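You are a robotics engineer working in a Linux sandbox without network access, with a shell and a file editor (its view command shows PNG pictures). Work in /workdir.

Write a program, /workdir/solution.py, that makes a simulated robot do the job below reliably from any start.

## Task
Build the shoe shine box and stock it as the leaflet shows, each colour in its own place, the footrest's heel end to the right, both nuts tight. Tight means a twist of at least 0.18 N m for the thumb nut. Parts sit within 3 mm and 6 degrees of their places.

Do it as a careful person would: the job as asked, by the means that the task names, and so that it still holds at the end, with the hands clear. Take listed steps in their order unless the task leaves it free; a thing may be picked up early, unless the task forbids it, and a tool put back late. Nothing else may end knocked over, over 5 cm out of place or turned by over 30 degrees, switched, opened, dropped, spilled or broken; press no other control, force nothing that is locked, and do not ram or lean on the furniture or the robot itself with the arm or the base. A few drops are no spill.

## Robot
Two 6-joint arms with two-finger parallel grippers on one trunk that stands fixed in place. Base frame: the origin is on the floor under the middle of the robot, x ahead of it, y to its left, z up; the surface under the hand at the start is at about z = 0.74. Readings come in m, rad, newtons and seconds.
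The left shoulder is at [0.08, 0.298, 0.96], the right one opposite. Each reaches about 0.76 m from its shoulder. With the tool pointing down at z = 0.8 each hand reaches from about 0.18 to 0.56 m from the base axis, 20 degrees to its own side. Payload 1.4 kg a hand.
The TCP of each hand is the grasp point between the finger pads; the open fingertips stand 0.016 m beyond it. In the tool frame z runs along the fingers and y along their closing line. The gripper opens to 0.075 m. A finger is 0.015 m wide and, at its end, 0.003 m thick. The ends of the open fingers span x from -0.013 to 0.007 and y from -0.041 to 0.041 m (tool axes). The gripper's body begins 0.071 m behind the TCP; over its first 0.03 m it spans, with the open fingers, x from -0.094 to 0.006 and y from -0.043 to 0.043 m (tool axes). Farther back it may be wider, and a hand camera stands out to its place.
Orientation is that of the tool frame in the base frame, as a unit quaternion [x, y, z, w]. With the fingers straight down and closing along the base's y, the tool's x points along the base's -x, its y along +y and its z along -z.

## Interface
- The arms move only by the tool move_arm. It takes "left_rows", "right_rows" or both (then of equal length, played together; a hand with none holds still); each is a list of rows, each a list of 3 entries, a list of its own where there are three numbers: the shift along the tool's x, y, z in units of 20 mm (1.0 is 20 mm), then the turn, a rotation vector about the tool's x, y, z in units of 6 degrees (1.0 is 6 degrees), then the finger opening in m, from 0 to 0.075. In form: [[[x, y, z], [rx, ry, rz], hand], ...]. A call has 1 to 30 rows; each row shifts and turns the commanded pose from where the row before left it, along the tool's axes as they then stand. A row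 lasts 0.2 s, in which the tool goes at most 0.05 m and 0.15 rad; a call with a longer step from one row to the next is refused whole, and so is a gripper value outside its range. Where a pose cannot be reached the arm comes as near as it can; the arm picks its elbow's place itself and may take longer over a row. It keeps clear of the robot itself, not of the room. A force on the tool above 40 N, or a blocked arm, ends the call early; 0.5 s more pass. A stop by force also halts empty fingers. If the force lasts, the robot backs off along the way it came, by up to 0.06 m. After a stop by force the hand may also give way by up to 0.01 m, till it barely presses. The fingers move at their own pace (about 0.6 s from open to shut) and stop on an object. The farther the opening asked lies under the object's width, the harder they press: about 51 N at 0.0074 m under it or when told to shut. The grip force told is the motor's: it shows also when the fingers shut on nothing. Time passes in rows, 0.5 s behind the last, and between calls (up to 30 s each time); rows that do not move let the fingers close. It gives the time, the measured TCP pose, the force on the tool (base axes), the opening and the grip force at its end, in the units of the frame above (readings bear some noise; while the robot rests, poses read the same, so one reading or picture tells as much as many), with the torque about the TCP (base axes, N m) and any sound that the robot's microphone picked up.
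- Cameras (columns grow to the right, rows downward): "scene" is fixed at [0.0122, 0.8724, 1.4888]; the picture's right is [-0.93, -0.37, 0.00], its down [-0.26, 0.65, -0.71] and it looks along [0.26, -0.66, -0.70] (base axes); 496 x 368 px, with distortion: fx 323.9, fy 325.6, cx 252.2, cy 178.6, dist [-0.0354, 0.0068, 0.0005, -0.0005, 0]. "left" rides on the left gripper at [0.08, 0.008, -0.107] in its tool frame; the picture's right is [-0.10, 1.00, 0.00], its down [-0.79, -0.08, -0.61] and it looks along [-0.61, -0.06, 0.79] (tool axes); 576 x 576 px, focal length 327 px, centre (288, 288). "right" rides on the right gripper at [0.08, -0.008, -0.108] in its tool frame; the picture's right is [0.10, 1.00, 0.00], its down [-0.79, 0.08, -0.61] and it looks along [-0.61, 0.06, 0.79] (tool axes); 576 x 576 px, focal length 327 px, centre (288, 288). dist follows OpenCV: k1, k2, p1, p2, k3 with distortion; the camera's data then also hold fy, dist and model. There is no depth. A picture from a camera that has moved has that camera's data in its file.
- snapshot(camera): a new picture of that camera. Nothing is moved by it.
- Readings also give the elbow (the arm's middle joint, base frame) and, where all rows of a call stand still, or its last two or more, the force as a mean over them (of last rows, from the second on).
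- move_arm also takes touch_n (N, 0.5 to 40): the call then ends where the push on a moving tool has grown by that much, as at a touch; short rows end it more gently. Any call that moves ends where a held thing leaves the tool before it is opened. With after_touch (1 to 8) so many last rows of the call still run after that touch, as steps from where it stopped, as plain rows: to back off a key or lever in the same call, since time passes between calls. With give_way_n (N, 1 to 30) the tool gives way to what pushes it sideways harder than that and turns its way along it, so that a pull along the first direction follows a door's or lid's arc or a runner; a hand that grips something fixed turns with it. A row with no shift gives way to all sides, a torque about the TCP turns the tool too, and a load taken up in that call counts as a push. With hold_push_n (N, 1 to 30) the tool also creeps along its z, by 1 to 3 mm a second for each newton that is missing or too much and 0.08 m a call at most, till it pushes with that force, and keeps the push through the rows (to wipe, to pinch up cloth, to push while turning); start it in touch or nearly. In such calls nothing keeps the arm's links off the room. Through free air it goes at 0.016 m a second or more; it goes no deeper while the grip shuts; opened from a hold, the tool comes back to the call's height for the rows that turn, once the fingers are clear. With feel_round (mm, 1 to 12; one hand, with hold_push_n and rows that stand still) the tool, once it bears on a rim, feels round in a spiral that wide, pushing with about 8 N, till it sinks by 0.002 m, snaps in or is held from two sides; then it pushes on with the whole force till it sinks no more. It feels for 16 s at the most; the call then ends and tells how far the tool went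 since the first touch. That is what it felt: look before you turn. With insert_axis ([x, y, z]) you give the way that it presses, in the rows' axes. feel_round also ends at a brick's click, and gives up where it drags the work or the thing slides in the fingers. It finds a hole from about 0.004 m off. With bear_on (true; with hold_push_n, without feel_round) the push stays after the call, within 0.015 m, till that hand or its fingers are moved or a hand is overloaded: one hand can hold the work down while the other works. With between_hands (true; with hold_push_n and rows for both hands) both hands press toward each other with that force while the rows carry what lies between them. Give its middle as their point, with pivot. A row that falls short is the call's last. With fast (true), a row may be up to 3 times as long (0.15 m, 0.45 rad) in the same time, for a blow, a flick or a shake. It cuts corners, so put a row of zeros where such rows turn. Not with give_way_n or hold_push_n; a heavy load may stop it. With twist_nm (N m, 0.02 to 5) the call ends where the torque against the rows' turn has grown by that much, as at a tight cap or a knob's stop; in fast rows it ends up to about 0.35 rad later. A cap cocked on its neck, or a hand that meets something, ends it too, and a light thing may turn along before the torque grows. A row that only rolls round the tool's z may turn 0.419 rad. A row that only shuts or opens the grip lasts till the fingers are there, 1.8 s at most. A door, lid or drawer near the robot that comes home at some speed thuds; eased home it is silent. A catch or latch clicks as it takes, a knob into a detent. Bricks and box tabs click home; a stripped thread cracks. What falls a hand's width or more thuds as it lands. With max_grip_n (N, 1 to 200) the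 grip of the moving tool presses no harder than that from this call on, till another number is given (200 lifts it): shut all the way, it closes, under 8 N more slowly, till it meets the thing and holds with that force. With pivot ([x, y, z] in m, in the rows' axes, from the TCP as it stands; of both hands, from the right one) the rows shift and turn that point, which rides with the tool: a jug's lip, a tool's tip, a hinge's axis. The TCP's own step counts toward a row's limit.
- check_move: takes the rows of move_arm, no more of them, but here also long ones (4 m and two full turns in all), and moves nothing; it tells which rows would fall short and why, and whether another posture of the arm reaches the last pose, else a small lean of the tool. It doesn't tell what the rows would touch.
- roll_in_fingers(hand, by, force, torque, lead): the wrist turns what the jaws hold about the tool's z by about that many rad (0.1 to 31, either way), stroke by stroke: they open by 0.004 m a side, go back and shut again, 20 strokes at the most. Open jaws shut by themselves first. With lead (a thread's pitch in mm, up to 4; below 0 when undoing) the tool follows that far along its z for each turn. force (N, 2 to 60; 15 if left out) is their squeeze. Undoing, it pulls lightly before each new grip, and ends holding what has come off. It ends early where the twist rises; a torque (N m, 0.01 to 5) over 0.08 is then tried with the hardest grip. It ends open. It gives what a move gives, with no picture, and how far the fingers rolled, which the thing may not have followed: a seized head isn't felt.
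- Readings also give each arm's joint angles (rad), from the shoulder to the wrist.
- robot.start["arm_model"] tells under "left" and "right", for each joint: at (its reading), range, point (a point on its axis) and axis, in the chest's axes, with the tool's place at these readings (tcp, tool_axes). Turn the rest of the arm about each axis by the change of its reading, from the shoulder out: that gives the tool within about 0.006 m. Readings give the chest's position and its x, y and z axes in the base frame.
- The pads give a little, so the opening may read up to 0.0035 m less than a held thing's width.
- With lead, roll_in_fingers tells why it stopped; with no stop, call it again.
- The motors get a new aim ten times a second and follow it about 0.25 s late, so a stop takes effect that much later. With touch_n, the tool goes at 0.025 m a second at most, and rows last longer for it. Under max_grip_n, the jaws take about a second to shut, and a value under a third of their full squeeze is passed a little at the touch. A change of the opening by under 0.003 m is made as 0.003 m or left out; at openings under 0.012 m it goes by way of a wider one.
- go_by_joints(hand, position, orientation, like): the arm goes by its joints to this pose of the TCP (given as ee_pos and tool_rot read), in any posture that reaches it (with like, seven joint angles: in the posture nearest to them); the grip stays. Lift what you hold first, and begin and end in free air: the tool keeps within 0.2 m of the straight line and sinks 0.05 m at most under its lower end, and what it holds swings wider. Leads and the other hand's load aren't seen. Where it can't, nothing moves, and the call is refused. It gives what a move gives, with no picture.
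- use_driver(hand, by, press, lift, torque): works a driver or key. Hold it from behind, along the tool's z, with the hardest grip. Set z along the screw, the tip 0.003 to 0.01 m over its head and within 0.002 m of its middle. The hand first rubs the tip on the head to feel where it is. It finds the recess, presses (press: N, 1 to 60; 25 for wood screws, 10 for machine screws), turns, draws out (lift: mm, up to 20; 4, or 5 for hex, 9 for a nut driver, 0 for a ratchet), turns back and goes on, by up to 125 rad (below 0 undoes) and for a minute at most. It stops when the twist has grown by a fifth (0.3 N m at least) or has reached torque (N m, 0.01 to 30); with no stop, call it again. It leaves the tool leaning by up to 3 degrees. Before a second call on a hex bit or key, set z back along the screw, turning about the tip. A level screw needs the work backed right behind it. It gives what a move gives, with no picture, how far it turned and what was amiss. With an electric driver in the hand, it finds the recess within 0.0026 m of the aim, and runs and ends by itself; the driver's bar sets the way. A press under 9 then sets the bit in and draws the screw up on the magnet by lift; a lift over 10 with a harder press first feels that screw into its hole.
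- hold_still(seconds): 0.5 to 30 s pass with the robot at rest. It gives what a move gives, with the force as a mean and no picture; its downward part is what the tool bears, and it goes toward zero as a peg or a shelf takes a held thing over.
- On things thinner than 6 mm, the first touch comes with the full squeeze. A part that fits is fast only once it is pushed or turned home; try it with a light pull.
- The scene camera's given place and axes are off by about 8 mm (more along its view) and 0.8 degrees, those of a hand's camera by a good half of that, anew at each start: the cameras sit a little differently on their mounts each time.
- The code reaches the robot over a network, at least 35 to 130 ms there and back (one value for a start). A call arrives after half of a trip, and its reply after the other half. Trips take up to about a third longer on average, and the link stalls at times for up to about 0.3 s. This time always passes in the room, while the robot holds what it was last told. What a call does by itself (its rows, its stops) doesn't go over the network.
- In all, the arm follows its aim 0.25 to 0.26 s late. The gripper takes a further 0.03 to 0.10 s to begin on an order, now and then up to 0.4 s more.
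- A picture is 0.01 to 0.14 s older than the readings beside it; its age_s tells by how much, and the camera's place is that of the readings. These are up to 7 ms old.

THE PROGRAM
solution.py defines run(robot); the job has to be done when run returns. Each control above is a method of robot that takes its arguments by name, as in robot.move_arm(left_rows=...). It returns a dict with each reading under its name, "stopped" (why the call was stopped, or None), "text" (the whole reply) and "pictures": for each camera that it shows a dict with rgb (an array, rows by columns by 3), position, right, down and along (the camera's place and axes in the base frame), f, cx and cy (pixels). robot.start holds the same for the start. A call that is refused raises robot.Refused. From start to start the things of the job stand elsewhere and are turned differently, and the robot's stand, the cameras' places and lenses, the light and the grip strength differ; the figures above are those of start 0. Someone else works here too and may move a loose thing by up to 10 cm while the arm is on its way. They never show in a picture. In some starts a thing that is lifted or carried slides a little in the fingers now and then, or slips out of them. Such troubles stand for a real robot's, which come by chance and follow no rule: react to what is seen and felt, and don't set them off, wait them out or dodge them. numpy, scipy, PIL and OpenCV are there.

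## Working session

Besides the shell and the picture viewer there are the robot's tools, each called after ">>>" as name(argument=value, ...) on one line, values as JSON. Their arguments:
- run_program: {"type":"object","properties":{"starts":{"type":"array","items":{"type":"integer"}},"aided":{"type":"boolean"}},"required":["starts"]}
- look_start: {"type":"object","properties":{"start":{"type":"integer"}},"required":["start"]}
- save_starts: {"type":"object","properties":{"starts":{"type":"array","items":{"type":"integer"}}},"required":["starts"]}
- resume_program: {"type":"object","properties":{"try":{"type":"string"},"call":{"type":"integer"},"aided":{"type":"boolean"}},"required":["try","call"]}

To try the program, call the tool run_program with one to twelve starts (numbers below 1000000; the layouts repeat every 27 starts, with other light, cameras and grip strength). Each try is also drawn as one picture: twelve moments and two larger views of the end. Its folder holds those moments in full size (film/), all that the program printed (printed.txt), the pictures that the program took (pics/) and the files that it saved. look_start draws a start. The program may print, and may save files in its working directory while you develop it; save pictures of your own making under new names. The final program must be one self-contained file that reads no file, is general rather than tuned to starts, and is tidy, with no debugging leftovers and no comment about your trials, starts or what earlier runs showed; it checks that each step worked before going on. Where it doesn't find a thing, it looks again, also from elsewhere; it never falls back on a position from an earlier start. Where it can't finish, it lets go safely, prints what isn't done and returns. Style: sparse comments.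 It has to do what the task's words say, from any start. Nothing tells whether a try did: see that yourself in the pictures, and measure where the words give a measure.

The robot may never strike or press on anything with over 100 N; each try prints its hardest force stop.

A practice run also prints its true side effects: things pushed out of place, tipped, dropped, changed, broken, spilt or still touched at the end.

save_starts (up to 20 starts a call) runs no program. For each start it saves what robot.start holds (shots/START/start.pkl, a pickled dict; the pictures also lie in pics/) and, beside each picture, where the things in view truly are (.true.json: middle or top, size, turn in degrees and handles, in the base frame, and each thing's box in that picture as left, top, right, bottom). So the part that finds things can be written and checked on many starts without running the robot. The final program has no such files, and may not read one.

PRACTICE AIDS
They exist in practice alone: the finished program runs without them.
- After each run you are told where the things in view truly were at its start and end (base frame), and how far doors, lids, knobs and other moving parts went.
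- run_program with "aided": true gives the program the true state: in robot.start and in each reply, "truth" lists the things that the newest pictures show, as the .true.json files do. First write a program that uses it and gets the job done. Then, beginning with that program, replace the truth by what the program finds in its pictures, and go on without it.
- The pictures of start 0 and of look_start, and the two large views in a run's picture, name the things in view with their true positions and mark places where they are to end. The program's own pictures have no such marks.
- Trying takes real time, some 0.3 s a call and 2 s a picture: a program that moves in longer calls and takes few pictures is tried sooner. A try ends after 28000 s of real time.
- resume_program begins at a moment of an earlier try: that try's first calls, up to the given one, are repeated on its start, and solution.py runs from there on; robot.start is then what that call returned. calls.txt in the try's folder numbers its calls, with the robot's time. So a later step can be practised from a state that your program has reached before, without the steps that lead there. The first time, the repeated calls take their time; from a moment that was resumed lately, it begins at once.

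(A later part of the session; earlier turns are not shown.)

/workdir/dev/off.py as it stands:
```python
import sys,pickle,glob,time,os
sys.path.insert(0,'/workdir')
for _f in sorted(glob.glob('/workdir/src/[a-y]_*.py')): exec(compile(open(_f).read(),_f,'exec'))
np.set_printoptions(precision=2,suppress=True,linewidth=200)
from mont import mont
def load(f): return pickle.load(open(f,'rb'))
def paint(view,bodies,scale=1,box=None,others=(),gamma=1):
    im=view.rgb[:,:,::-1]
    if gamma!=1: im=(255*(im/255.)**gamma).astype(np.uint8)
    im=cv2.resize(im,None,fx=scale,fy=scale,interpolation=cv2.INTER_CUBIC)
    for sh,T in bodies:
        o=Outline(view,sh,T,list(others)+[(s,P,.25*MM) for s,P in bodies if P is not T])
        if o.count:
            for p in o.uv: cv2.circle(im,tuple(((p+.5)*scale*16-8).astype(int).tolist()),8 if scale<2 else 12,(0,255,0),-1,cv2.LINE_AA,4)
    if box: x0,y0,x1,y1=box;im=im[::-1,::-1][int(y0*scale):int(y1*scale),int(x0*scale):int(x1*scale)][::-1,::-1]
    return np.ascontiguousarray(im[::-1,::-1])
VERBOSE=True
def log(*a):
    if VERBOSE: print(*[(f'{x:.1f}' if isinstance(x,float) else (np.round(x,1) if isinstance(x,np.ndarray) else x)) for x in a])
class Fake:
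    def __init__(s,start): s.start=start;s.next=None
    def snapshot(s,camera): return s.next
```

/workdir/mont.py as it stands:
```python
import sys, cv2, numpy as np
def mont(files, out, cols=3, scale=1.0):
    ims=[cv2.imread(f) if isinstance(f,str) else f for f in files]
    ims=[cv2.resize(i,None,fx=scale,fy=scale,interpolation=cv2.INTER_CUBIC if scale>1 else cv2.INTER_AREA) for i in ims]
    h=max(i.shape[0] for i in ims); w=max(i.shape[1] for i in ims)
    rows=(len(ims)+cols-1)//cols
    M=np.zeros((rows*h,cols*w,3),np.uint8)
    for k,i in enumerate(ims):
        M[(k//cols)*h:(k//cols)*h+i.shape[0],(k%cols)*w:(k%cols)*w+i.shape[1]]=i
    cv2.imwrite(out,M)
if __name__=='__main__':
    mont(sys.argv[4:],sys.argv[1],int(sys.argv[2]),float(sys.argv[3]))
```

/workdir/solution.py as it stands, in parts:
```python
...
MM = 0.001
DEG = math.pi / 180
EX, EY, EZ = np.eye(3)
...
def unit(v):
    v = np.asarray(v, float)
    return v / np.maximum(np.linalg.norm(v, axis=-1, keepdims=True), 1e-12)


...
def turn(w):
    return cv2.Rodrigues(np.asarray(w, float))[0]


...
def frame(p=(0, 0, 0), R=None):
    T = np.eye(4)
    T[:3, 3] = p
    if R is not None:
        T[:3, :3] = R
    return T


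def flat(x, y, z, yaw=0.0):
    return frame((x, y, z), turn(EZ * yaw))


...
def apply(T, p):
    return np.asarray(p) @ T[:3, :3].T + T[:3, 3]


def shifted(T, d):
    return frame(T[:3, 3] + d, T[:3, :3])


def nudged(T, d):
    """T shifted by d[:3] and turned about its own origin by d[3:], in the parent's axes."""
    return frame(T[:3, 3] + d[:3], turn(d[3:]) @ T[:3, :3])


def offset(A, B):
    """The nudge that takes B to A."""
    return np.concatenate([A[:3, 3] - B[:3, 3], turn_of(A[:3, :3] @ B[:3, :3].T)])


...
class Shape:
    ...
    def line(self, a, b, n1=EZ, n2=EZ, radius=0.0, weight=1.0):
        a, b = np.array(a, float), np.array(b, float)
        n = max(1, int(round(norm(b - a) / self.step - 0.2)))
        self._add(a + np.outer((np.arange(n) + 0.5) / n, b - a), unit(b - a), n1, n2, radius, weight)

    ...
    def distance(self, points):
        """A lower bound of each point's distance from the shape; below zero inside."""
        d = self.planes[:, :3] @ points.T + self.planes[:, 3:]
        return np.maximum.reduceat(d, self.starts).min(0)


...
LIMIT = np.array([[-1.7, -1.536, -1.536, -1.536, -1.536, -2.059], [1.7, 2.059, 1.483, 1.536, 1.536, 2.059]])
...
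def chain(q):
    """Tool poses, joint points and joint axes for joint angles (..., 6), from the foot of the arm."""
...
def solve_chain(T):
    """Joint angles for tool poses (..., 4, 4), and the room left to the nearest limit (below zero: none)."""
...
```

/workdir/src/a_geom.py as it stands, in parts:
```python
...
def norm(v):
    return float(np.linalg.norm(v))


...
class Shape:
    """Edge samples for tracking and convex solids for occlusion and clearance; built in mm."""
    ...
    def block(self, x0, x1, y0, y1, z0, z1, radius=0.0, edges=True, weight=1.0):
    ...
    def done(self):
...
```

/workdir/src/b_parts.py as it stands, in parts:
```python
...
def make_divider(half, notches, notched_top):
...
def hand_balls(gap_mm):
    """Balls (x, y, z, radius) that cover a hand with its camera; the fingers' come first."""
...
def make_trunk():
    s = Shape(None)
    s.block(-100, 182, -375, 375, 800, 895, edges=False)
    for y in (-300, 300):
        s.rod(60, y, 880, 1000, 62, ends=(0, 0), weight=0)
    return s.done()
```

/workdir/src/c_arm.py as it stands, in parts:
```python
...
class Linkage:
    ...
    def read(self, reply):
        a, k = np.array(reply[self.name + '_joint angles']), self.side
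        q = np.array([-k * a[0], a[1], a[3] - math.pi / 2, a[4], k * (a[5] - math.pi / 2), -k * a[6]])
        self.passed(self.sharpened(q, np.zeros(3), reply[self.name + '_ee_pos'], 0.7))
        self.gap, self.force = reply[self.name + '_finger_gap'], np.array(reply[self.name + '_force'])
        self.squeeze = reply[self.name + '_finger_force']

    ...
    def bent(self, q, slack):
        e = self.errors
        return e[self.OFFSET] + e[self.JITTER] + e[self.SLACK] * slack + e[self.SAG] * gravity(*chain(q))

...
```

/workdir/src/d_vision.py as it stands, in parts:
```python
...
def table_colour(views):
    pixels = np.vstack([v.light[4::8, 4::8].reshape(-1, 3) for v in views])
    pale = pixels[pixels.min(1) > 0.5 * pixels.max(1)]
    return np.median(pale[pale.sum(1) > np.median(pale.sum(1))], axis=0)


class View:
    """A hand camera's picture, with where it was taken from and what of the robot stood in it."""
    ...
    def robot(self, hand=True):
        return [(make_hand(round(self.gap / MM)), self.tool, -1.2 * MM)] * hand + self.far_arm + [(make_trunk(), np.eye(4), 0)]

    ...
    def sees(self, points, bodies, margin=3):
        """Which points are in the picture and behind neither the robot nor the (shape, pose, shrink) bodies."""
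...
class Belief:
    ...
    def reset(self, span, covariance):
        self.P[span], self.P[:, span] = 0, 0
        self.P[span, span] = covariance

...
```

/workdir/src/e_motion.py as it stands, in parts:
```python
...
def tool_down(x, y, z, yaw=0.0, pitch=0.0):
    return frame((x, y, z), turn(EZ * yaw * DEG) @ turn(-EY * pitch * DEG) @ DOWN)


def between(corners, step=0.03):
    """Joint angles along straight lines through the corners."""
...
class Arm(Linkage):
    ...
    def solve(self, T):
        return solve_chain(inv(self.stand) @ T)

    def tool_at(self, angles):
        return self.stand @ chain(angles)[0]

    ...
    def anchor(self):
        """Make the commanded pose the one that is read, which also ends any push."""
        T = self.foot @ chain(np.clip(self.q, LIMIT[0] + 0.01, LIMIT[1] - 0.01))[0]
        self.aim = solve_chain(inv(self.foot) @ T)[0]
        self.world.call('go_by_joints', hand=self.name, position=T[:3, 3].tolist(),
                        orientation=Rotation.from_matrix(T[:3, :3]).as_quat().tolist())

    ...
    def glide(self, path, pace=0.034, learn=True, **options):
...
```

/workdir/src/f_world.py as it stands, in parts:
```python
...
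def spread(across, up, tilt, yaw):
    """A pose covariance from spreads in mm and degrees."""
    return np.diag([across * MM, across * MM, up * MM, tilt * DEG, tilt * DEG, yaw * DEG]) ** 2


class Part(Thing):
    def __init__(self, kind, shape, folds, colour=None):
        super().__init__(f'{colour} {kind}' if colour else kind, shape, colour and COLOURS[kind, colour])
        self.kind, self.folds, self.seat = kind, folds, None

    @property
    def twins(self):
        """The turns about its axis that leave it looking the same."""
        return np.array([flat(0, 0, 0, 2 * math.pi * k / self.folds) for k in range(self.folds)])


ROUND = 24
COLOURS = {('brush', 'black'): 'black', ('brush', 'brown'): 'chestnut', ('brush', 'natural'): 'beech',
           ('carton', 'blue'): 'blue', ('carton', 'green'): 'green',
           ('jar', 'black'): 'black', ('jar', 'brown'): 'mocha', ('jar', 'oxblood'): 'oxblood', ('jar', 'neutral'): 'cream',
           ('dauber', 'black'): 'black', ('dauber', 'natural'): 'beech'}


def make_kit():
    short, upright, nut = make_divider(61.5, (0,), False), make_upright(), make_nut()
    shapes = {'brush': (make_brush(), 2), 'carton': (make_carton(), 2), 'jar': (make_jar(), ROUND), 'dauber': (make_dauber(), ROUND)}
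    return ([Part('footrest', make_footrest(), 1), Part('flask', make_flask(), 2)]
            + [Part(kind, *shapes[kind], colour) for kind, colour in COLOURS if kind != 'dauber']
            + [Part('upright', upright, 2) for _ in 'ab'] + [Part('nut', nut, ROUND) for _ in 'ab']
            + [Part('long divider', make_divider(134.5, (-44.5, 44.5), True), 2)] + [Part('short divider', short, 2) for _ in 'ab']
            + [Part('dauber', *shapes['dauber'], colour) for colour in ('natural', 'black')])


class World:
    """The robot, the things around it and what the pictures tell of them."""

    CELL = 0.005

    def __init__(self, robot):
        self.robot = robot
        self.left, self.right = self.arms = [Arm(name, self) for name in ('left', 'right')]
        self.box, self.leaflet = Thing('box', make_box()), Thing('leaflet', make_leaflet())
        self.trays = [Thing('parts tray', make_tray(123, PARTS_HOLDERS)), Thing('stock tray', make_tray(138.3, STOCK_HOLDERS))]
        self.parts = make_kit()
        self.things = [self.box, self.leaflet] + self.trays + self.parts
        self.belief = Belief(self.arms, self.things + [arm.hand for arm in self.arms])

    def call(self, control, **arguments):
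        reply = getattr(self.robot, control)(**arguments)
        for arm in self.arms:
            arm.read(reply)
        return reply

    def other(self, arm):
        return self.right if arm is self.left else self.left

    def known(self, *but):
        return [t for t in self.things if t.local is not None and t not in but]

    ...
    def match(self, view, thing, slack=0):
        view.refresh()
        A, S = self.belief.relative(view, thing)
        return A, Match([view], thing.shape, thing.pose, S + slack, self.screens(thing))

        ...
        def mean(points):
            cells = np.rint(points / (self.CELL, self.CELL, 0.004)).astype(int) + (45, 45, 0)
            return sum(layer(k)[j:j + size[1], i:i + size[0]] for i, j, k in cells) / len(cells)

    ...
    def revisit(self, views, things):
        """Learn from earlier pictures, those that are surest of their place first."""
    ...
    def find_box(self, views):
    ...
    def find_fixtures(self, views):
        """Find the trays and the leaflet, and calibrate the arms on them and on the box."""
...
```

```bash
cd /workdir && export OMP_NUM_THREADS=1 OPENBLAS_NUM_THREADS=1 && cat > dev/s1.py <<'E'
exec(open('/workdir/dev/off.py').read())
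st=load('/workdir/shots/0/start.pkl');rb=Fake(st);w=World(rb)
S=[(.27,.13,1.04,-25,10),(.40,.08,1.05,-5,24),(.40,.06,1.03,65,18),(.27,.22,1.04,50,8),(.43,.36,1.05,15,24),(.24,.45,1.04,5,8),(.33,.60,1.03,-45,15),(.47,.48,1.03,-80,20)]
g=np.mgrid[.1:.9:.01,-.8:.8:.01].transpose(1,2,0);P=np.dstack([g,np.full(g.shape[:2],.77)]).reshape(-1,3);cnt=np.zeros(len(P))
for a in w.arms:
    for x,y,z,yaw,p in S:
        q,room=a.solve(tool_down(x,y*a.side,z,yaw*a.side,p))
        if a.side>0: print(q,round(float(room),2))
        a.q=q-a.bent(q,a.slack);v=View(a,st['pictures'][a.name],[]);cnt+=v.sees(P,v.robot(),10)*(np.linalg.norm(P-v.eye,axis=1)<.62)
im=cv2.applyColorMap((cnt.reshape(g.shape[:2])*25).clip(0,255).astype(np.uint8),cv2.COLORMAP_JET);im=cv2.resize(im,None,fx=7,fy=7,interpolation=0)
import json
for n in range(27):
    for f in glob.glob(f'/workdir/shots/{n}/pics/*.true.json'):
        for t in json.load(open(f))['things']: cv2.circle(im,(int((t['centre'][1]+.8)*700),int((t['centre'][0]-.1)*700)),2,(0,0,0),-1)
cv2.imwrite('/workdir/tmp/a.png',im[::-1,::-1])
E
python3 dev/s1.py
```

```text
[-0.66  0.04 -0.03  1.4   0.03 -0.22] 0.13
[-0.6   0.38 -0.47  1.3   0.19 -0.48] 0.24
[-0.63  0.78 -1.06  1.92  0.3  -1.78] -0.38
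[-0.27 -0.13  0.13  1.53  0.12 -1.14] 0.01
[ 0.15  0.22 -0.25  1.19  0.04 -0.1 ] 0.34
[ 0.64 -0.07  0.08  1.46 -0.07  0.55] 0.08
[ 0.83  0.63 -0.79  1.76 -0.25  1.62] -0.22
[ 0.44  0.96 -1.33  2.05 -0.33  1.86] -0.51
```

View /workdir/tmp/a.png

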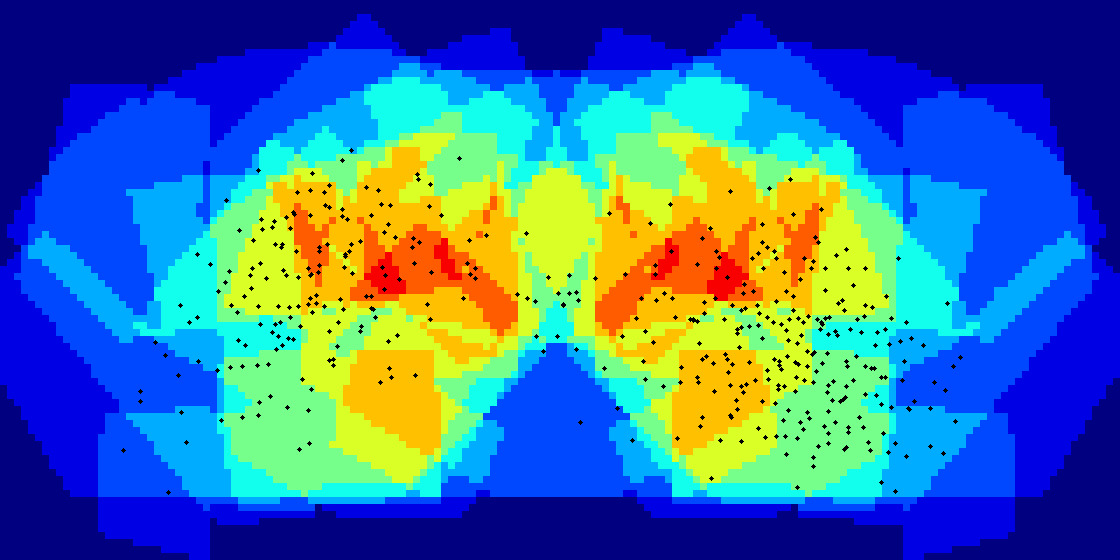

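```bash
cd /workdir && export OMP_NUM_THREADS=1 OPENBLAS_NUM_THREADS=1 && cat > src/g_plan.py <<'E'


# ---------------------------------------------------------------- planning

class Trouble(Exception):
    pass


def least_gap(points, radii, bodies, cap=0.03):
    """For each row of balls, its distance from the table and the (shape, pose) bodies, up to the cap."""
    gaps = np.minimum(points[..., 2] - TABLE - radii, cap)
    radii = np.broadcast_to(radii, gaps.shape)
    lo, hi = points.min((0, 1)) - cap - radii.max(), points.max((0, 1)) + cap + radii.max()
    for shape, pose in bodies:
        middle, half = apply(pose, shape.middle), (shape.hi - shape.lo) / 2
        if np.all(np.abs(middle - (lo + hi) / 2) < (hi - lo) / 2 + np.abs(pose[:3, :3]) @ half):
            local = (points - middle) @ pose[:3, :3]
            out = np.maximum(np.abs(local) - half, 0)
            outer = np.sqrt((out * out).sum(-1))
            near = outer - radii < gaps
            if near.any():
                d = shape.distance(local[near] + shape.middle)
                gaps[near] = np.minimum(gaps[near], np.where(d > 0, np.maximum(d, outer[near]), d) - radii[near])
    return gaps.min(1)


def carried(T, points):
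    return points @ np.swapaxes(T[:, :3, :3], 1, 2) + T[:, None, :3, 3]


def raised(T, height):
    T = np.array(T)
    T[..., 2, 3] += height
    return T


@cache
def lookout_grid():
    """Joint angles from which a hand's camera overlooks the table."""
    poses = np.array([frame(R=turn(EZ * swing * DEG)) @ tool_down(out, 0, z, yaw, pitch)
                      for swing in range(-65, 61, 12) for out in (0.17, 0.23, 0.29, 0.35, 0.41, 0.47) for z in (0.0, 0.07)
                      for yaw in range(-100, 101, 25) for pitch in (0, 12, 24, 36)])
    angles, room = solve_chain(poses)
    return angles[room > 0.1]


class Planner(World):
    def obstacles(self, arm, *but):
        things = [(t.shape, t.pose) for t in self.known(arm.held, *but)]
        return things + [(make_trunk(), np.eye(4))] + self.other(arm).bodies()

    def clearance(self, arm, angles, bodies, gap=None):
        """How far the arm, with what it holds, keeps from the bodies at each row of joint angles."""
        T, joints, _ = chain(angles)
        balls = hand_balls(round((arm.gap if gap is None else gap) / MM))
        if arm.held:
            skin = apply(arm.held.local, arm.held.shape.skin[:160])
            balls = np.vstack([balls, np.c_[skin, np.full(len(skin), 2 * MM)]])
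        links = [joints[:, 2] + k * (joints[:, 3] - joints[:, 2]) for k in np.linspace(0, 1, 6)]
        points = np.concatenate([carried(T, balls[:, :3]), np.stack(links, 1)], 1)
        return least_gap(apply(arm.stand, points), np.r_[balls[:, 3], [0.045] * len(links)], bodies)

    def lifted(self, arm, angles, height):
        """Joint angles that hold the hand higher, tipped outward where it must be."""
        T, axis = raised(arm.tool_at(angles), height), chain(angles)[2][1]
        options, room = arm.solve(np.array([nudged(T, np.r_[0, 0, 0, -axis * tip * DEG]) for tip in range(0, 50, 4)]))
        return np.clip(options[np.argmax(np.minimum(room, 0.04))], LIMIT[0] + 0.02, LIMIT[1] - 0.02)

    def route(self, arm, goal, margin=0.02):
        """Corners of a free way to the goal's joint angles."""
        start, bodies, rng = arm.angles, self.obstacles(arm), np.random.default_rng(0)
        ends = self.clearance(arm, np.array([start, goal]), bodies)

        def shortfall(vias):
            path = between([start] + vias + [goal])
            way = np.r_[0, np.cumsum(np.linalg.norm(np.diff(chain(path)[0][:, :3, 3], axis=0), axis=1))]
            need = np.minimum(margin, np.minimum(ends[0] + 0.15 * way, ends[1] + 0.15 * (way[-1] - way)) - 0.002)
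            return (need - self.clearance(arm, path, bodies)).max()

        def candidates():
            yield []
            lifts = sorted(itertools.product((0, 0.025, 0.05, 0.09, 0.14), repeat=2), key=sum)[1:]
            for a, b in lifts:
                yield [self.lifted(arm, angles, h) for angles, h in ((start, a), (goal, b)) if h]
            for _ in range(120):
                a, b = (self.lifted(arm, angles, rng.uniform(0, 0.15)) for angles in (start, goal))
                middle = np.clip((a + b) / 2 + rng.normal(size=6) * (0.3, 0.25, 0.2, 0.15, 0.1, 0.4), LIMIT[0] + 0.05, LIMIT[1] - 0.05)
                yield [a, self.lifted(arm, middle, rng.uniform(0, 0.08)), b]

        best = margin - 0.007, None
        for vias in candidates():
            best = min(best, (shortfall(vias), vias), key=lambda b: b[0])
            if best[0] <= 0:
                break
        if best[1] is None:
            raise Trouble(f'no free way for the {arm.name} arm')
        return np.array(best[1] + [goal])

    def lookout(self, arm, points, views):
        """Joint angles from which the points are best seen in a way that the views do not yet show."""
        angles = lookout_grid()
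        tools = arm.tool_at(angles)
        cameras = tools @ arm.lens
        rays = points - cameras[:, None, :3, 3]
        x, far = rays @ cameras[:, :3, :3], np.linalg.norm(rays, axis=2)
        u, v = (x[..., k] / np.maximum(x[..., 2], 0.01) for k in (0, 1))
        worth = ((np.abs(u) < 0.8) & (v > -0.8) & (v < np.where(np.abs(u) < 0.17, 0.25, -0.17))) / np.maximum(far, 0.3) ** 1.5
        novelty = np.ones_like(worth)
        for view in views:
            angle = np.arccos(np.clip((rays * unit(points - view.eye)).sum(2) / far, -1, 1))
            novelty *= 1 - view.sees(points, view.robot(), 15) * np.clip(0.95 - angle, 0.3, 1)
        merit = (worth * novelty).mean(1) * (1 - 0.04 * np.abs(angles - arm.angles).sum(1))
        merit[(tools[:, 0, 3] > 0.5) | (tools[:, 1, 3] * arm.side < 0.0)] = 0
        order = np.argsort(-merit)[:60]
        return angles[order[np.argmax(np.minimum(self.clearance(arm, angles[order], self.obstacles(arm)), 0.025))]]

    def hand_fit(self, arm, part, pose, gap, lift, bodies):
        """For each of the part's grasps, how well it suits this pose (below zero: not at all), and which twin of the pose."""
        tools = pose @ part.twins[:, None] @ part.grasps
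        room = np.minimum(arm.solve(tools)[1], arm.solve(raised(tools, lift))[1] + 0.03)
        merit = np.where(room > 0.05, 0.3 + np.minimum(room, 0.3), -1.0)
        bodies = bodies + [(part.shape, pose)]
        for width in np.unique(part.widths):
            balls = hand_balls(round(min(width + gap, OPEN) / MM))
            for height in (0, 0.3 * lift, lift):
                ok = (merit > 0) & (part.widths == width)
                if ok.any():
                    free = least_gap(carried(raised(tools[ok], height), balls[:, :3]), balls[:, 3] * np.where(balls[:, 3] > 0.01, 1.15, 1), bodies, 0.006)
                    merit[ok] = np.where(free > 0.0009, merit[ok] + free * (70 if height == 0 else 20), -1)
        return merit.max(0), merit.argmax(0)

    def leg(self, arm, part, target, rise, floor=0.0):
        """The best way for one arm to take the part to the target: (merit, grasp index, twin there, twin here)."""
        bodies = [(t.shape, t.pose) for t in self.known(part)] + [(make_trunk(), np.eye(4))]
        key = arm.name, part.pose.tobytes()
        if key not in self.picks:
            self.picks[key] = self.hand_fit(arm, part, part.pose, 0.012, 0.035, bodies)
        pick, twins = self.picks[key]
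        if pick.max() < 0:
            return None
        place, there = self.hand_fit(arm, part, target, 0.006, rise, bodies)
        merit = np.where(np.minimum(pick, place) > 0, pick + place - part.costs + floor, -9)
        k = merit.argmax()
        return (merit[k], k, there[k], twins[k]) if merit[k] > -9 else None
E
python3 - <<'E'
p='/workdir/src/f_world.py';s=open(p).read()
a=s.index('class Part(Thing)');b=s.index('class World')
s=s[:a]+'''ROUND = 24
COLOURS = {('brush', 'black'): 'black', ('brush', 'brown'): 'chestnut', ('brush', 'natural'): 'beech',
           ('carton', 'blue'): 'blue', ('carton', 'green'): 'green',
           ('jar', 'black'): 'black', ('jar', 'brown'): 'mocha', ('jar', 'oxblood'): 'oxblood', ('jar', 'neutral'): 'cream',
           ('dauber', 'black'): 'black', ('dauber', 'natural'): 'beech'}

# For each kind: shape, turns of symmetry, and grasps as (yaw, width, places along it, heights), best first, in mm.
KINDS = {'footrest': (make_footrest, 1, [(yaw, 50, (0, -30, 30, -60, 60), (3, 7)) for yaw in (0, 180)]),
         'flask': (make_flask, 2, [(0, 48, (0, -12), (48, 54))]),
         'brush': (make_brush, 2, [(0, 48, (0, -12), (40.5, 42.5))]),
         'carton': (make_carton, 2, [(0, 48, (0, -12), (48, 54))]),
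         'jar': (make_jar, ROUND, [(0, 40, (0,), (39, 41))]),
         'upright': (make_upright, 2, [(90, 16, (0,), (96, 86, 102)), (0, 50, (0,), (96, 86, 102))]),
         'nut': (make_nut, ROUND, [(0, 25, (0,), (9.5, 11))]),
         'long divider': (lambda: make_divider(134.5, (-44.5, 44.5), True), 2, [(0, 5, (0, -20, -70), (18, 22))]),
         'short divider': (lambda: make_divider(61.5, (0,), False), 2, [(0, 5, (15, -28, -34), (21, 24))]),
         'dauber': (make_dauber, ROUND, [(0, 24, (0,), (64.5, 66))])}


class Part(Thing):
    def __init__(self, kind, colour=None):
        make, self.folds, holds = KINDS[kind]
        super().__init__(f'{colour} {kind}' if colour else kind, make(), COLOURS.get((kind, colour)))
        self.kind, self.seat = kind, None
        self.twins = np.array([flat(0, 0, 0, 2 * math.pi * k / self.folds) for k in range(self.folds)])
        rows = [(flat(0, 0, z * MM, yaw * DEG) @ tool_down(x * MM, 0, 0, 0, tilt) @ frame(-8 * MM * EZ), width * MM,
                 0.1 * (i + j) + 0.002 * width + 0.5 * (tilt / 40) ** 2 + 0.003 * abs(tilt))
                for yaw, width, places, heights in holds for i, x in enumerate(places) for j, z in enumerate(heights)
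                for tilt in range(-14, 57, 7)]
        self.grasps, self.widths, self.costs = (np.array(column) for column in zip(*rows))


def make_kit():
    return ([Part('footrest'), Part('flask')] + [Part(*key) for key in COLOURS if key[0] != 'dauber']
            + [Part(kind) for kind in ('upright', 'nut') * 2 + ('long divider',) + ('short divider',) * 2]
            + [Part('dauber', colour) for colour in ('natural', 'black')])


'''+s[b:]
open(p,'w').write(s)
E
cat > src/h_job.py <<'E'


# ---------------------------------------------------------------- the job

def patch(pose, x0, x1, y0, y1, step=0.05):
    return apply(pose, np.array([(x, y, 0.03) for x in np.arange(x0, x1 + 0.001, step) for y in np.arange(y0, y1 + 0.001, step)]))


class Job(Planner):
    def travel(self, arm, angles, pace=0.034):
        stopped = arm.glide(self.route(arm, angles), pace)
        if stopped:
            raise Trouble(f'the {arm.name} arm was stopped: {stopped}')

    def park(self, arm):
        home = arm.solve(tool_down(0.25, 0.44 * arm.side, 1.02, 20 * arm.side, 8))[0]
        if np.abs(home - arm.angles).max() > 0.1:
            self.travel(arm, home)

    def overlook(self, arm, points, views, count):
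        self.park(self.other(arm))
        for _ in range(count):
            self.travel(arm, self.lookout(arm, points, views))
            views.append(self.picture(arm))

    def survey(self):
        views = []
        for arm in self.arms:
            arm.anchor()
            self.belief.reset(arm.hand.span, spread(0.2, 0.2, 0.05, 0.05))
        for arm in self.arms:
            own = []
            self.overlook(arm, patch(flat(0, 0.1 * arm.side, TABLE), 0.3, 0.65, -0.3, 0.3), own, 4)
            arm.white = table_colour(own)
            views += own
        if not (self.find_box(views[::4] + views) and self.find_fixtures(views)):
            raise Trouble('the box and the trays were not found')
        for arm, tray in zip(self.arms[::-1], self.trays[::-1]):
            self.overlook(arm, patch(tray.pose, -0.2, 0.3, -0.15, 0.15), views, 4)
        self.revisit(views, lambda v: [self.box] + self.trays)
        return views
E
cat > dev/head.py <<'E'


import pickle, time, os, sys
np.set_printoptions(precision=1, suppress=True, linewidth=200)
LOG = open('log.txt', 'w'); T0 = time.time(); CALLS = [0, 0.0]
def log(*a):
    print(f'[{CALLS[0]}]', *[(f'{x:.1f}' if isinstance(x, float) else (np.round(x, 1) if isinstance(x, np.ndarray) else x)) for x in a], file=LOG, flush=True)
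class Spy:
    def __init__(s, robot): s.r = robot; s.start = robot.start; s.Refused = robot.Refused; s.truth = robot.start.get('truth'); s.last = None
    def __getattr__(s, name):
        f = getattr(s.r, name)
        def g(**k):
            CALLS[0] += 1
            out = f(**k)
            if out.get('truth'): s.truth = out['truth']
            if name != 'snapshot':
                s.last = out
                extra = [l for l in out['text'].split('\n') if l and not re.match(r'(clock|left_|right_|chest|truth)', l)]
                if extra: log('  said', name, ' | '.join(extra)[:330])
            return out
        return g
class Pk(pickle.Pickler):
    def persistent_id(s, o):
        if isinstance(o, Spy): return 'robot'
        if isinstance(o, type) and globals().get(o.__name__) is o and o.__module__ == Spy.__module__: return o.__name__
def save(name, obj):
    with open(name + '.pk', 'wb') as f: Pk(f).dump((CALLS[0], obj))
    log('saved', name, f'{time.time() - T0:.0f}s cpu {time.process_time():.0f}s')
def restore(path, robot):
    u = pickle.Unpickler(open(path, 'rb'))
    class U(pickle.Unpickler):
        def persistent_load(s, k): return robot if k == 'robot' else globals()[k]
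    CALLS[0], obj = U(open(path, 'rb')).load()
    return obj
def _lean(s):
    return {k: v for k, v in s.__dict__.items() if k not in ('light', 'edge_distance', 'cells', 'open_air')}
def _fat(s, d):
    s.__dict__.update(d); s.light = cv2.GaussianBlur(LINEAR[s.rgb], (0, 0), 0.7)
View.__getstate__, View.__setstate__ = _lean, _fat
E
cat > dev/x1.py <<'E'
def run(robot):
    job = Job(Spy(robot)); truth = {}
    views = []
    pic = job.picture
    def picture(arm):
        v = pic(arm); views.append(v)
        for t in job.robot.truth or []: truth[t['name'], tuple(t['centre'])] = t
        return v
    job.picture = picture
    try: job.survey()
    except Trouble as e: print(e)
    del job.picture
    save('survey', (job, views, truth))
    if os.getcwd().endswith('start7'):
        rng = np.random.default_rng(0)
        for arm in job.arms:
            job.park(job.other(arm))
            for n in range(8):
                while True:
                    T = tool_down(rng.uniform(.3, .52), arm.side * rng.uniform(-.05, .3), .92, rng.uniform(-90, 90) - 40 * arm.side, rng.uniform(0, 25))
                    q, room = arm.solve(T)
                    if room > .08: break
                job.travel(arm, q); log('go', offset(T, arm.pose) * 1e3, arm.lag[[0, 2]].ravel() * 1e3)
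                for d in (0, 0, 0, (1.5, 0, 0), 0, (0, 1, 0), 0, (0, 0, -10), 0):
                    T = shifted(T, np.array(d) * MM); arm.glide(arm.line(T), .02); log('  fine', d, offset(T, arm.pose) * 1e3)
                job.call('hold_still', seconds=2); log('  still', offset(T, arm.pose) * 1e3)
E
cat > mk.sh <<'E'
#!/bin/sh
cd /workdir; cat src/[a-y]_*.py dev/head.py "$@" > solution.py; python3 -m py_compile solution.py && wc -l solution.py
E
chmod +x mk.sh; ./mk.sh dev/x1.py; python3 - <<'E'
exec(open('/workdir/dev/off.py').read())
t=time.time();print(len(lookout_grid()),time.time()-t)
st=load('/workdir/shots/0/start.pkl');w=Job(Fake(st))
for a in w.arms:
    vs=[]
    for i in range(4):
        t=time.time();q=w.lookout(a,patch(flat(0,.1*a.side,TABLE),.3,.65,-.3,.3),vs);r=w.route(a,q);a.q=q;vs.append(View(a,st['pictures'][a.name],[]));print(q,a.pose[:3,3],len(r),time.time()-t)
E
```

```text
1595 solution.py
2706 0.24957752227783203
[-0.87 -0.54  0.79  0.77  0.33 -0.49] [0.23 0.15 0.96] 1 0.06745409965515137
[ 0.55  0.03  0.33  1.18 -0.63  1.51] [0.33 0.39 0.96] 2 0.061830997467041016
[ 0.01  0.53 -0.33  1.38  0.    1.64] [0.47 0.35 0.96] 1 0.07298493385314941
[-1.1   0.24  0.08  1.18  0.63 -1.47] [0.27 0.02 0.96] 1 0.0846242904663086
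[-0.03 -0.54  0.79  0.77  0.33 -0.49] [ 0.29 -0.27  0.96] 1 0.0464630126953125
[-0.37  0.35 -0.1   1.42  0.41 -1.84] [ 0.39 -0.4   0.96] 1 0.05347037315368652
[ 0.23  0.62 -0.47  1.43  0.    1.21] [ 0.45 -0.17  0.96] 1 0.06909346580505371
[ 1.   -0.38  0.68  0.97 -0.56  1.03] [ 0.23 -0.14  0.96] 4 0.24412155151367188
```

```bash
cd /workdir && export OMP_NUM_THREADS=1 OPENBLAS_NUM_THREADS=1 && python3 - <<'E'
p='/workdir/src/g_plan.py';s=open(p).read()
s=s.replace('''        return things + [(make_trunk(), np.eye(4))] + self.other(arm).bodies()
''','''        unseen = [] if self.surveyed else [(make_unseen(), np.eye(4))]
        return things + unseen + [(make_trunk(), np.eye(4))] + self.other(arm).bodies()
''')
s=s.replace('''class Planner(World):
''','''@cache
def make_unseen():
    """Where things may stand before they have been found."""
    s = Shape(None)
    s.block(100, 1000, -900, 900, 740, 895, edges=False)
    s.block(640, 1000, -500, 500, 740, 1010, edges=False)
    return s.done()


class Planner(World):
    surveyed = False

''')
s=s.replace("def lookout(self, arm, points, views):","def lookout(self, arm, points, views, near):").replace("np.maximum(far, 0.3) ** 1.5","np.maximum(far, near) ** 1.5")
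open(p,'w').write(s)
p='/workdir/src/h_job.py';s=open(p).read()
s=s.replace("points, views, count):","points, views, count, near=0.33):").replace("self.lookout(arm, points, views)","self.lookout(arm, points, views, near)").replace("-0.3, 0.3), own, 4)","-0.3, 0.3), own, 4, 0.5)")
open(p,'w').write(s)
E
./mk.sh dev/x1.py
```

```text
1607 solution.py
```

>>> run_program(starts=[7,0,25,26], aided=true)

```text
start 7: the program ran to its end; ended at 406 s after 215 calls; force stops 0; side effects: none; picture: runs/010_start7/film.png
truly, at the start (base frame, m): shine box middle [0.506, -0.013, 0.76], turned -90.0 degrees; long divider middle [0.517, 0.439, 0.761], turned 176.0 degrees; short divider middle [0.439, 0.399, 0.761], turned -94.0 degrees; upright middle [0.54, 0.343, 0.814], turned -94.0 degrees; short divider middle [0.589, 0.39, 0.761], turned -94.0 degrees; upright middle [0.625, 0.337, 0.814], turned -94.0 degrees; footrest middle [0.486, 0.251, 0.767], turned 0.0 degrees; cream jar middle [0.302, -0.357, 0.767], turned 4.0 degrees; cream jar middle [0.34, -0.221, 0.767], turned -115.0 degrees; cream jar middle [0.303, -0.428, 0.767], turned -90.0 degrees; cream jar middle [0.327, -0.29, 0.767], turned -65.0 degrees; dauber middle [0.247, -0.362, 0.785], turned 80.0 degrees; dauber middle [0.271, -0.23, 0.783], turned 122.0 degrees; shine brush middle [0.409, -0.34, 0.768], turned -10.0 degrees; shine brush middle [0.424, -0.253, 0.768], turned -10.0 degrees; lace box middle [0.516, -0.359, 0.776], turned -10.0 degrees
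truly, at the end (base frame, m): shine box middle [0.506, -0.013, 0.76], turned -90.0 degrees; long divider middle [0.517, 0.439, 0.761], turned 176.0 degrees; short divider middle [0.439, 0.399, 0.761], turned -94.0 degrees; upright middle [0.54, 0.343, 0.814], turned -94.0 degrees; short divider middle [0.589, 0.39, 0.761], turned -94.0 degrees; upright middle [0.625, 0.337, 0.814], turned -94.0 degrees; footrest middle [0.486, 0.251, 0.767], turned 0.0 degrees; cream jar middle [0.34, -0.221, 0.767], turned -115.0 degrees; dauber middle [0.271, -0.23, 0.783], turned 122.0 degrees; shine brush middle [0.394, -0.427, 0.768], turned -10.0 degrees; lace box middle [0.516, -0.359, 0.776], turned -10.0 degrees; wipes box middle [0.7, -0.29, 0.772], turned 71.0 degrees; thumb nut middle [0.461, 0.348, 0.75], turned 86.0 degrees; thumb nut middle [0.413, 0.358, 0.75], turned -103.0 degrees; shine kit tray middle [0.391, -0.337, 0.754], turned -100.0 degrees; woodwork tray middle [0.51, 0.34, 0.75], turned -94.0 degrees

start 0: the program ran to its end; ended at 91 s after 38 calls; force stops 0; side effects: none; picture: runs/010_start0/film.png
truly, at the start (base frame, m): shine box middle [0.364, 0.207, 0.76], turned -73.0 degrees; long divider middle [0.256, 0.623, 0.761], turned -164.0 degrees; short divider middle [0.196, 0.559, 0.761], turned -74.0 degrees; upright middle [0.311, 0.54, 0.814], turned -74.0 degrees; short divider middle [0.34, 0.6, 0.761], turned -74.0 degrees; upright middle [0.392, 0.563, 0.814], turned -74.0 degrees; footrest middle [0.303, 0.454, 0.767], turned 16.0 degrees; cream jar middle [0.354, -0.172, 0.767], turned -118.0 degrees; cream jar middle [0.296, -0.029, 0.767], turned 8.0 degrees; cream jar middle [0.368, -0.241, 0.767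], turned -68.0 degrees; cream jar middle [0.316, -0.082, 0.767], turned -162.0 degrees; dauber middle [0.291, -0.201, 0.785], turned 102.0 degrees; dauber middle [0.271, -0.103, 0.785], turned 102.0 degrees; shine brush middle [0.473, -0.117, 0.768], turned 40.0 degrees; shine brush middle [0.452, -0.206, 0.768], turned 12.0 degrees; shine brush middle [0.4, -0.023, 0.768], turned 2.0 degrees
truly, at the end (base frame, m): shine box middle [0.364, 0.207, 0.76], turned -73.0 degrees; long divider middle [0.256, 0.623, 0.761], turned -164.0 degrees; short divider middle [0.196, 0.559, 0.761], turned -74.0 degrees; upright middle [0.311, 0.54, 0.814], turned -74.0 degrees; short divider middle [0.34, 0.6, 0.761], turned -74.0 degrees; upright middle [0.392, 0.563, 0.814], turned -74.0 degrees; footrest middle [0.303, 0.454, 0.767], turned 16.0 degrees; cream jar middle [0.354, -0.172, 0.767], turned -118.0 degrees; cream jar middle [0.368, -0.241, 0.767], turned -68.0 degrees; cream jar middle [0.316, -0.082, 0.767], turned -162.0 degrees; dauber middle [0.291, -0.201, 0.785], turned 102.0 degrees; dauber middle [0.271, -0.103, 0.785], turned 102.0 degrees; shine brush middle [0.473, -0.117, 0.768], turned 40.0 degrees; shine brush middle [0.452, -0.206, 0.768], turned 12.0 degrees; shine brush middle [0.4, -0.023, 0.768], turned 2.0 degrees; lace box middle [0.737, -0.082, 0.772], turned -75.0 degrees

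start 25: the program ran to its end; ended at 89 s after 39 calls; force stops 0; side effects: none; picture: runs/010_start25/film.png
truly, at the start (base frame, m): shine box middle [0.48, -0.15, 0.76], turned 20.0 degrees; long divider middle [0.592, 0.269, 0.761], turned 162.0 degrees; short divider middle [0.507, 0.249, 0.761], turned -108.0 degrees; upright middle [0.592, 0.169, 0.814], turned -108.0 degrees; short divider middle [0.65, 0.203, 0.761], turned -108.0 degrees; upright middle [0.673, 0.144, 0.814], turned -108.0 degrees; footrest middle [0.556, 0.129, 0.767], turned -17.0 degrees; cream jar middle [0.317, -0.498, 0.767], turned -145.0 degrees; cream jar middle [0.353, -0.362, 0.767], turned -120.0 degrees; cream jar middle [0.298, -0.565, 0.767], turned -95.0 degrees; cream jar middle [0.257, -0.443, 0.767], turned -170.0 degrees; dauber middle [0.248, -0.495, 0.785], turned 75.0 degrees; dauber middle [0.291, -0.378, 0.783], turned 85.0 degrees; shine brush middle [0.412, -0.487, 0.768], turned -15.0 degrees; shine brush middle [0.389, -0.572, 0.768], turned -15.0 degrees; shine brush middle [0.456, -0.406, 0.768], turned 151.0 degrees
truly, at the end (base frame, m): shine box middle [0.48, -0.15, 0.76], turned 20.0 degrees; long divider middle [0.592, 0.269, 0.761], turned 162.0 degrees; short divider middle [0.507, 0.249, 0.761], turned -108.0 degrees; upright middle [0.592, 0.169, 0.814], turned -108.0 degrees; short divider middle [0.65, 0.203, 0.761], turned -108.0 degrees; upright middle [0.673, 0.144, 0.814], turned -108.0 degrees; footrest middle [0.556, 0.129, 0.767], turned -17.0 degrees; cream jar middle [0.317, -0.498, 0.767], turned -145.0 degrees; cream jar middle [0.353, -0.362, 0.767], turned -120.0 degrees; cream jar middle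 [0.298, -0.565, 0.767], turned -95.0 degrees; cream jar middle [0.257, -0.443, 0.767], turned -170.0 degrees; dauber middle [0.248, -0.495, 0.785], turned 75.0 degrees; dauber middle [0.291, -0.378, 0.783], turned 85.0 degrees; shine brush middle [0.412, -0.487, 0.768], turned -15.0 degrees; shine brush middle [0.389, -0.572, 0.768], turned -15.0 degrees; shine brush middle [0.456, -0.406, 0.768], turned 151.0 degrees

start 26: the program ran to its end; ended at 92 s after 38 calls; force stops 0; side effects: none; picture: runs/010_start26/film.png
truly, at the start (base frame, m): shine box middle [0.47, -0.138, 0.76], turned 80.0 degrees; long divider middle [0.536, 0.306, 0.761], turned 175.0 degrees; short divider middle [0.458, 0.267, 0.761], turned -95.0 degrees; upright middle [0.559, 0.209, 0.814], turned -95.0 degrees; short divider middle [0.608, 0.255, 0.761], turned -95.0 degrees; upright middle [0.643, 0.202, 0.814], turned -95.0 degrees; footrest middle [0.523, 0.132, 0.767], turned -5.0 degrees; cream jar middle [0.384, -0.492, 0.767], turned -136.0 degrees; cream jar middle [0.398, -0.353, 0.767], turned -111.0 degrees; cream jar middle [0.376, -0.562, 0.767], turned -86.0 degrees; cream jar middle [0.391, -0.423, 0.767], turned -61.0 degrees; dauber middle [0.315, -0.5, 0.785], turned 84.0 degrees; dauber middle [0.326, -0.401, 0.785], turned 84.0 degrees; shine brush middle [0.476, -0.467, 0.768], turned -6.0 degrees; shine brush middle [0.467, -0.554, 0.768], turned -6.0 degrees; shine brush middle [0.485, -0.379, 0.768], turned -6.0 degrees
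truly, at the end (base frame, m): shine box middle [0.47, -0.138, 0.76], turned 80.0 degrees; long divider middle [0.536, 0.306, 0.761], turned 175.0 degrees; short divider middle [0.458, 0.267, 0.761], turned -95.0 degrees; upright middle [0.559, 0.209, 0.814], turned -95.0 degrees; short divider middle [0.608, 0.255, 0.761], turned -95.0 degrees; upright middle [0.643, 0.202, 0.814], turned -95.0 degrees; footrest middle [0.523, 0.132, 0.767], turned -5.0 degrees; cream jar middle [0.384, -0.492, 0.767], turned -136.0 degrees; cream jar middle [0.398, -0.353, 0.767], turned -111.0 degrees; cream jar middle [0.376, -0.562, 0.767], turned -86.0 degrees; cream jar middle [0.391, -0.423, 0.767], turned -61.0 degrees; dauber middle [0.315, -0.5, 0.785], turned 84.0 degrees; dauber middle [0.326, -0.401, 0.785], turned 84.0 degrees; shine brush middle [0.476, -0.467, 0.768], turned -6.0 degrees; shine brush middle [0.467, -0.554, 0.768], turned -6.0 degrees; shine brush middle [0.485, -0.379, 0.768], turned -6.0 degrees
```

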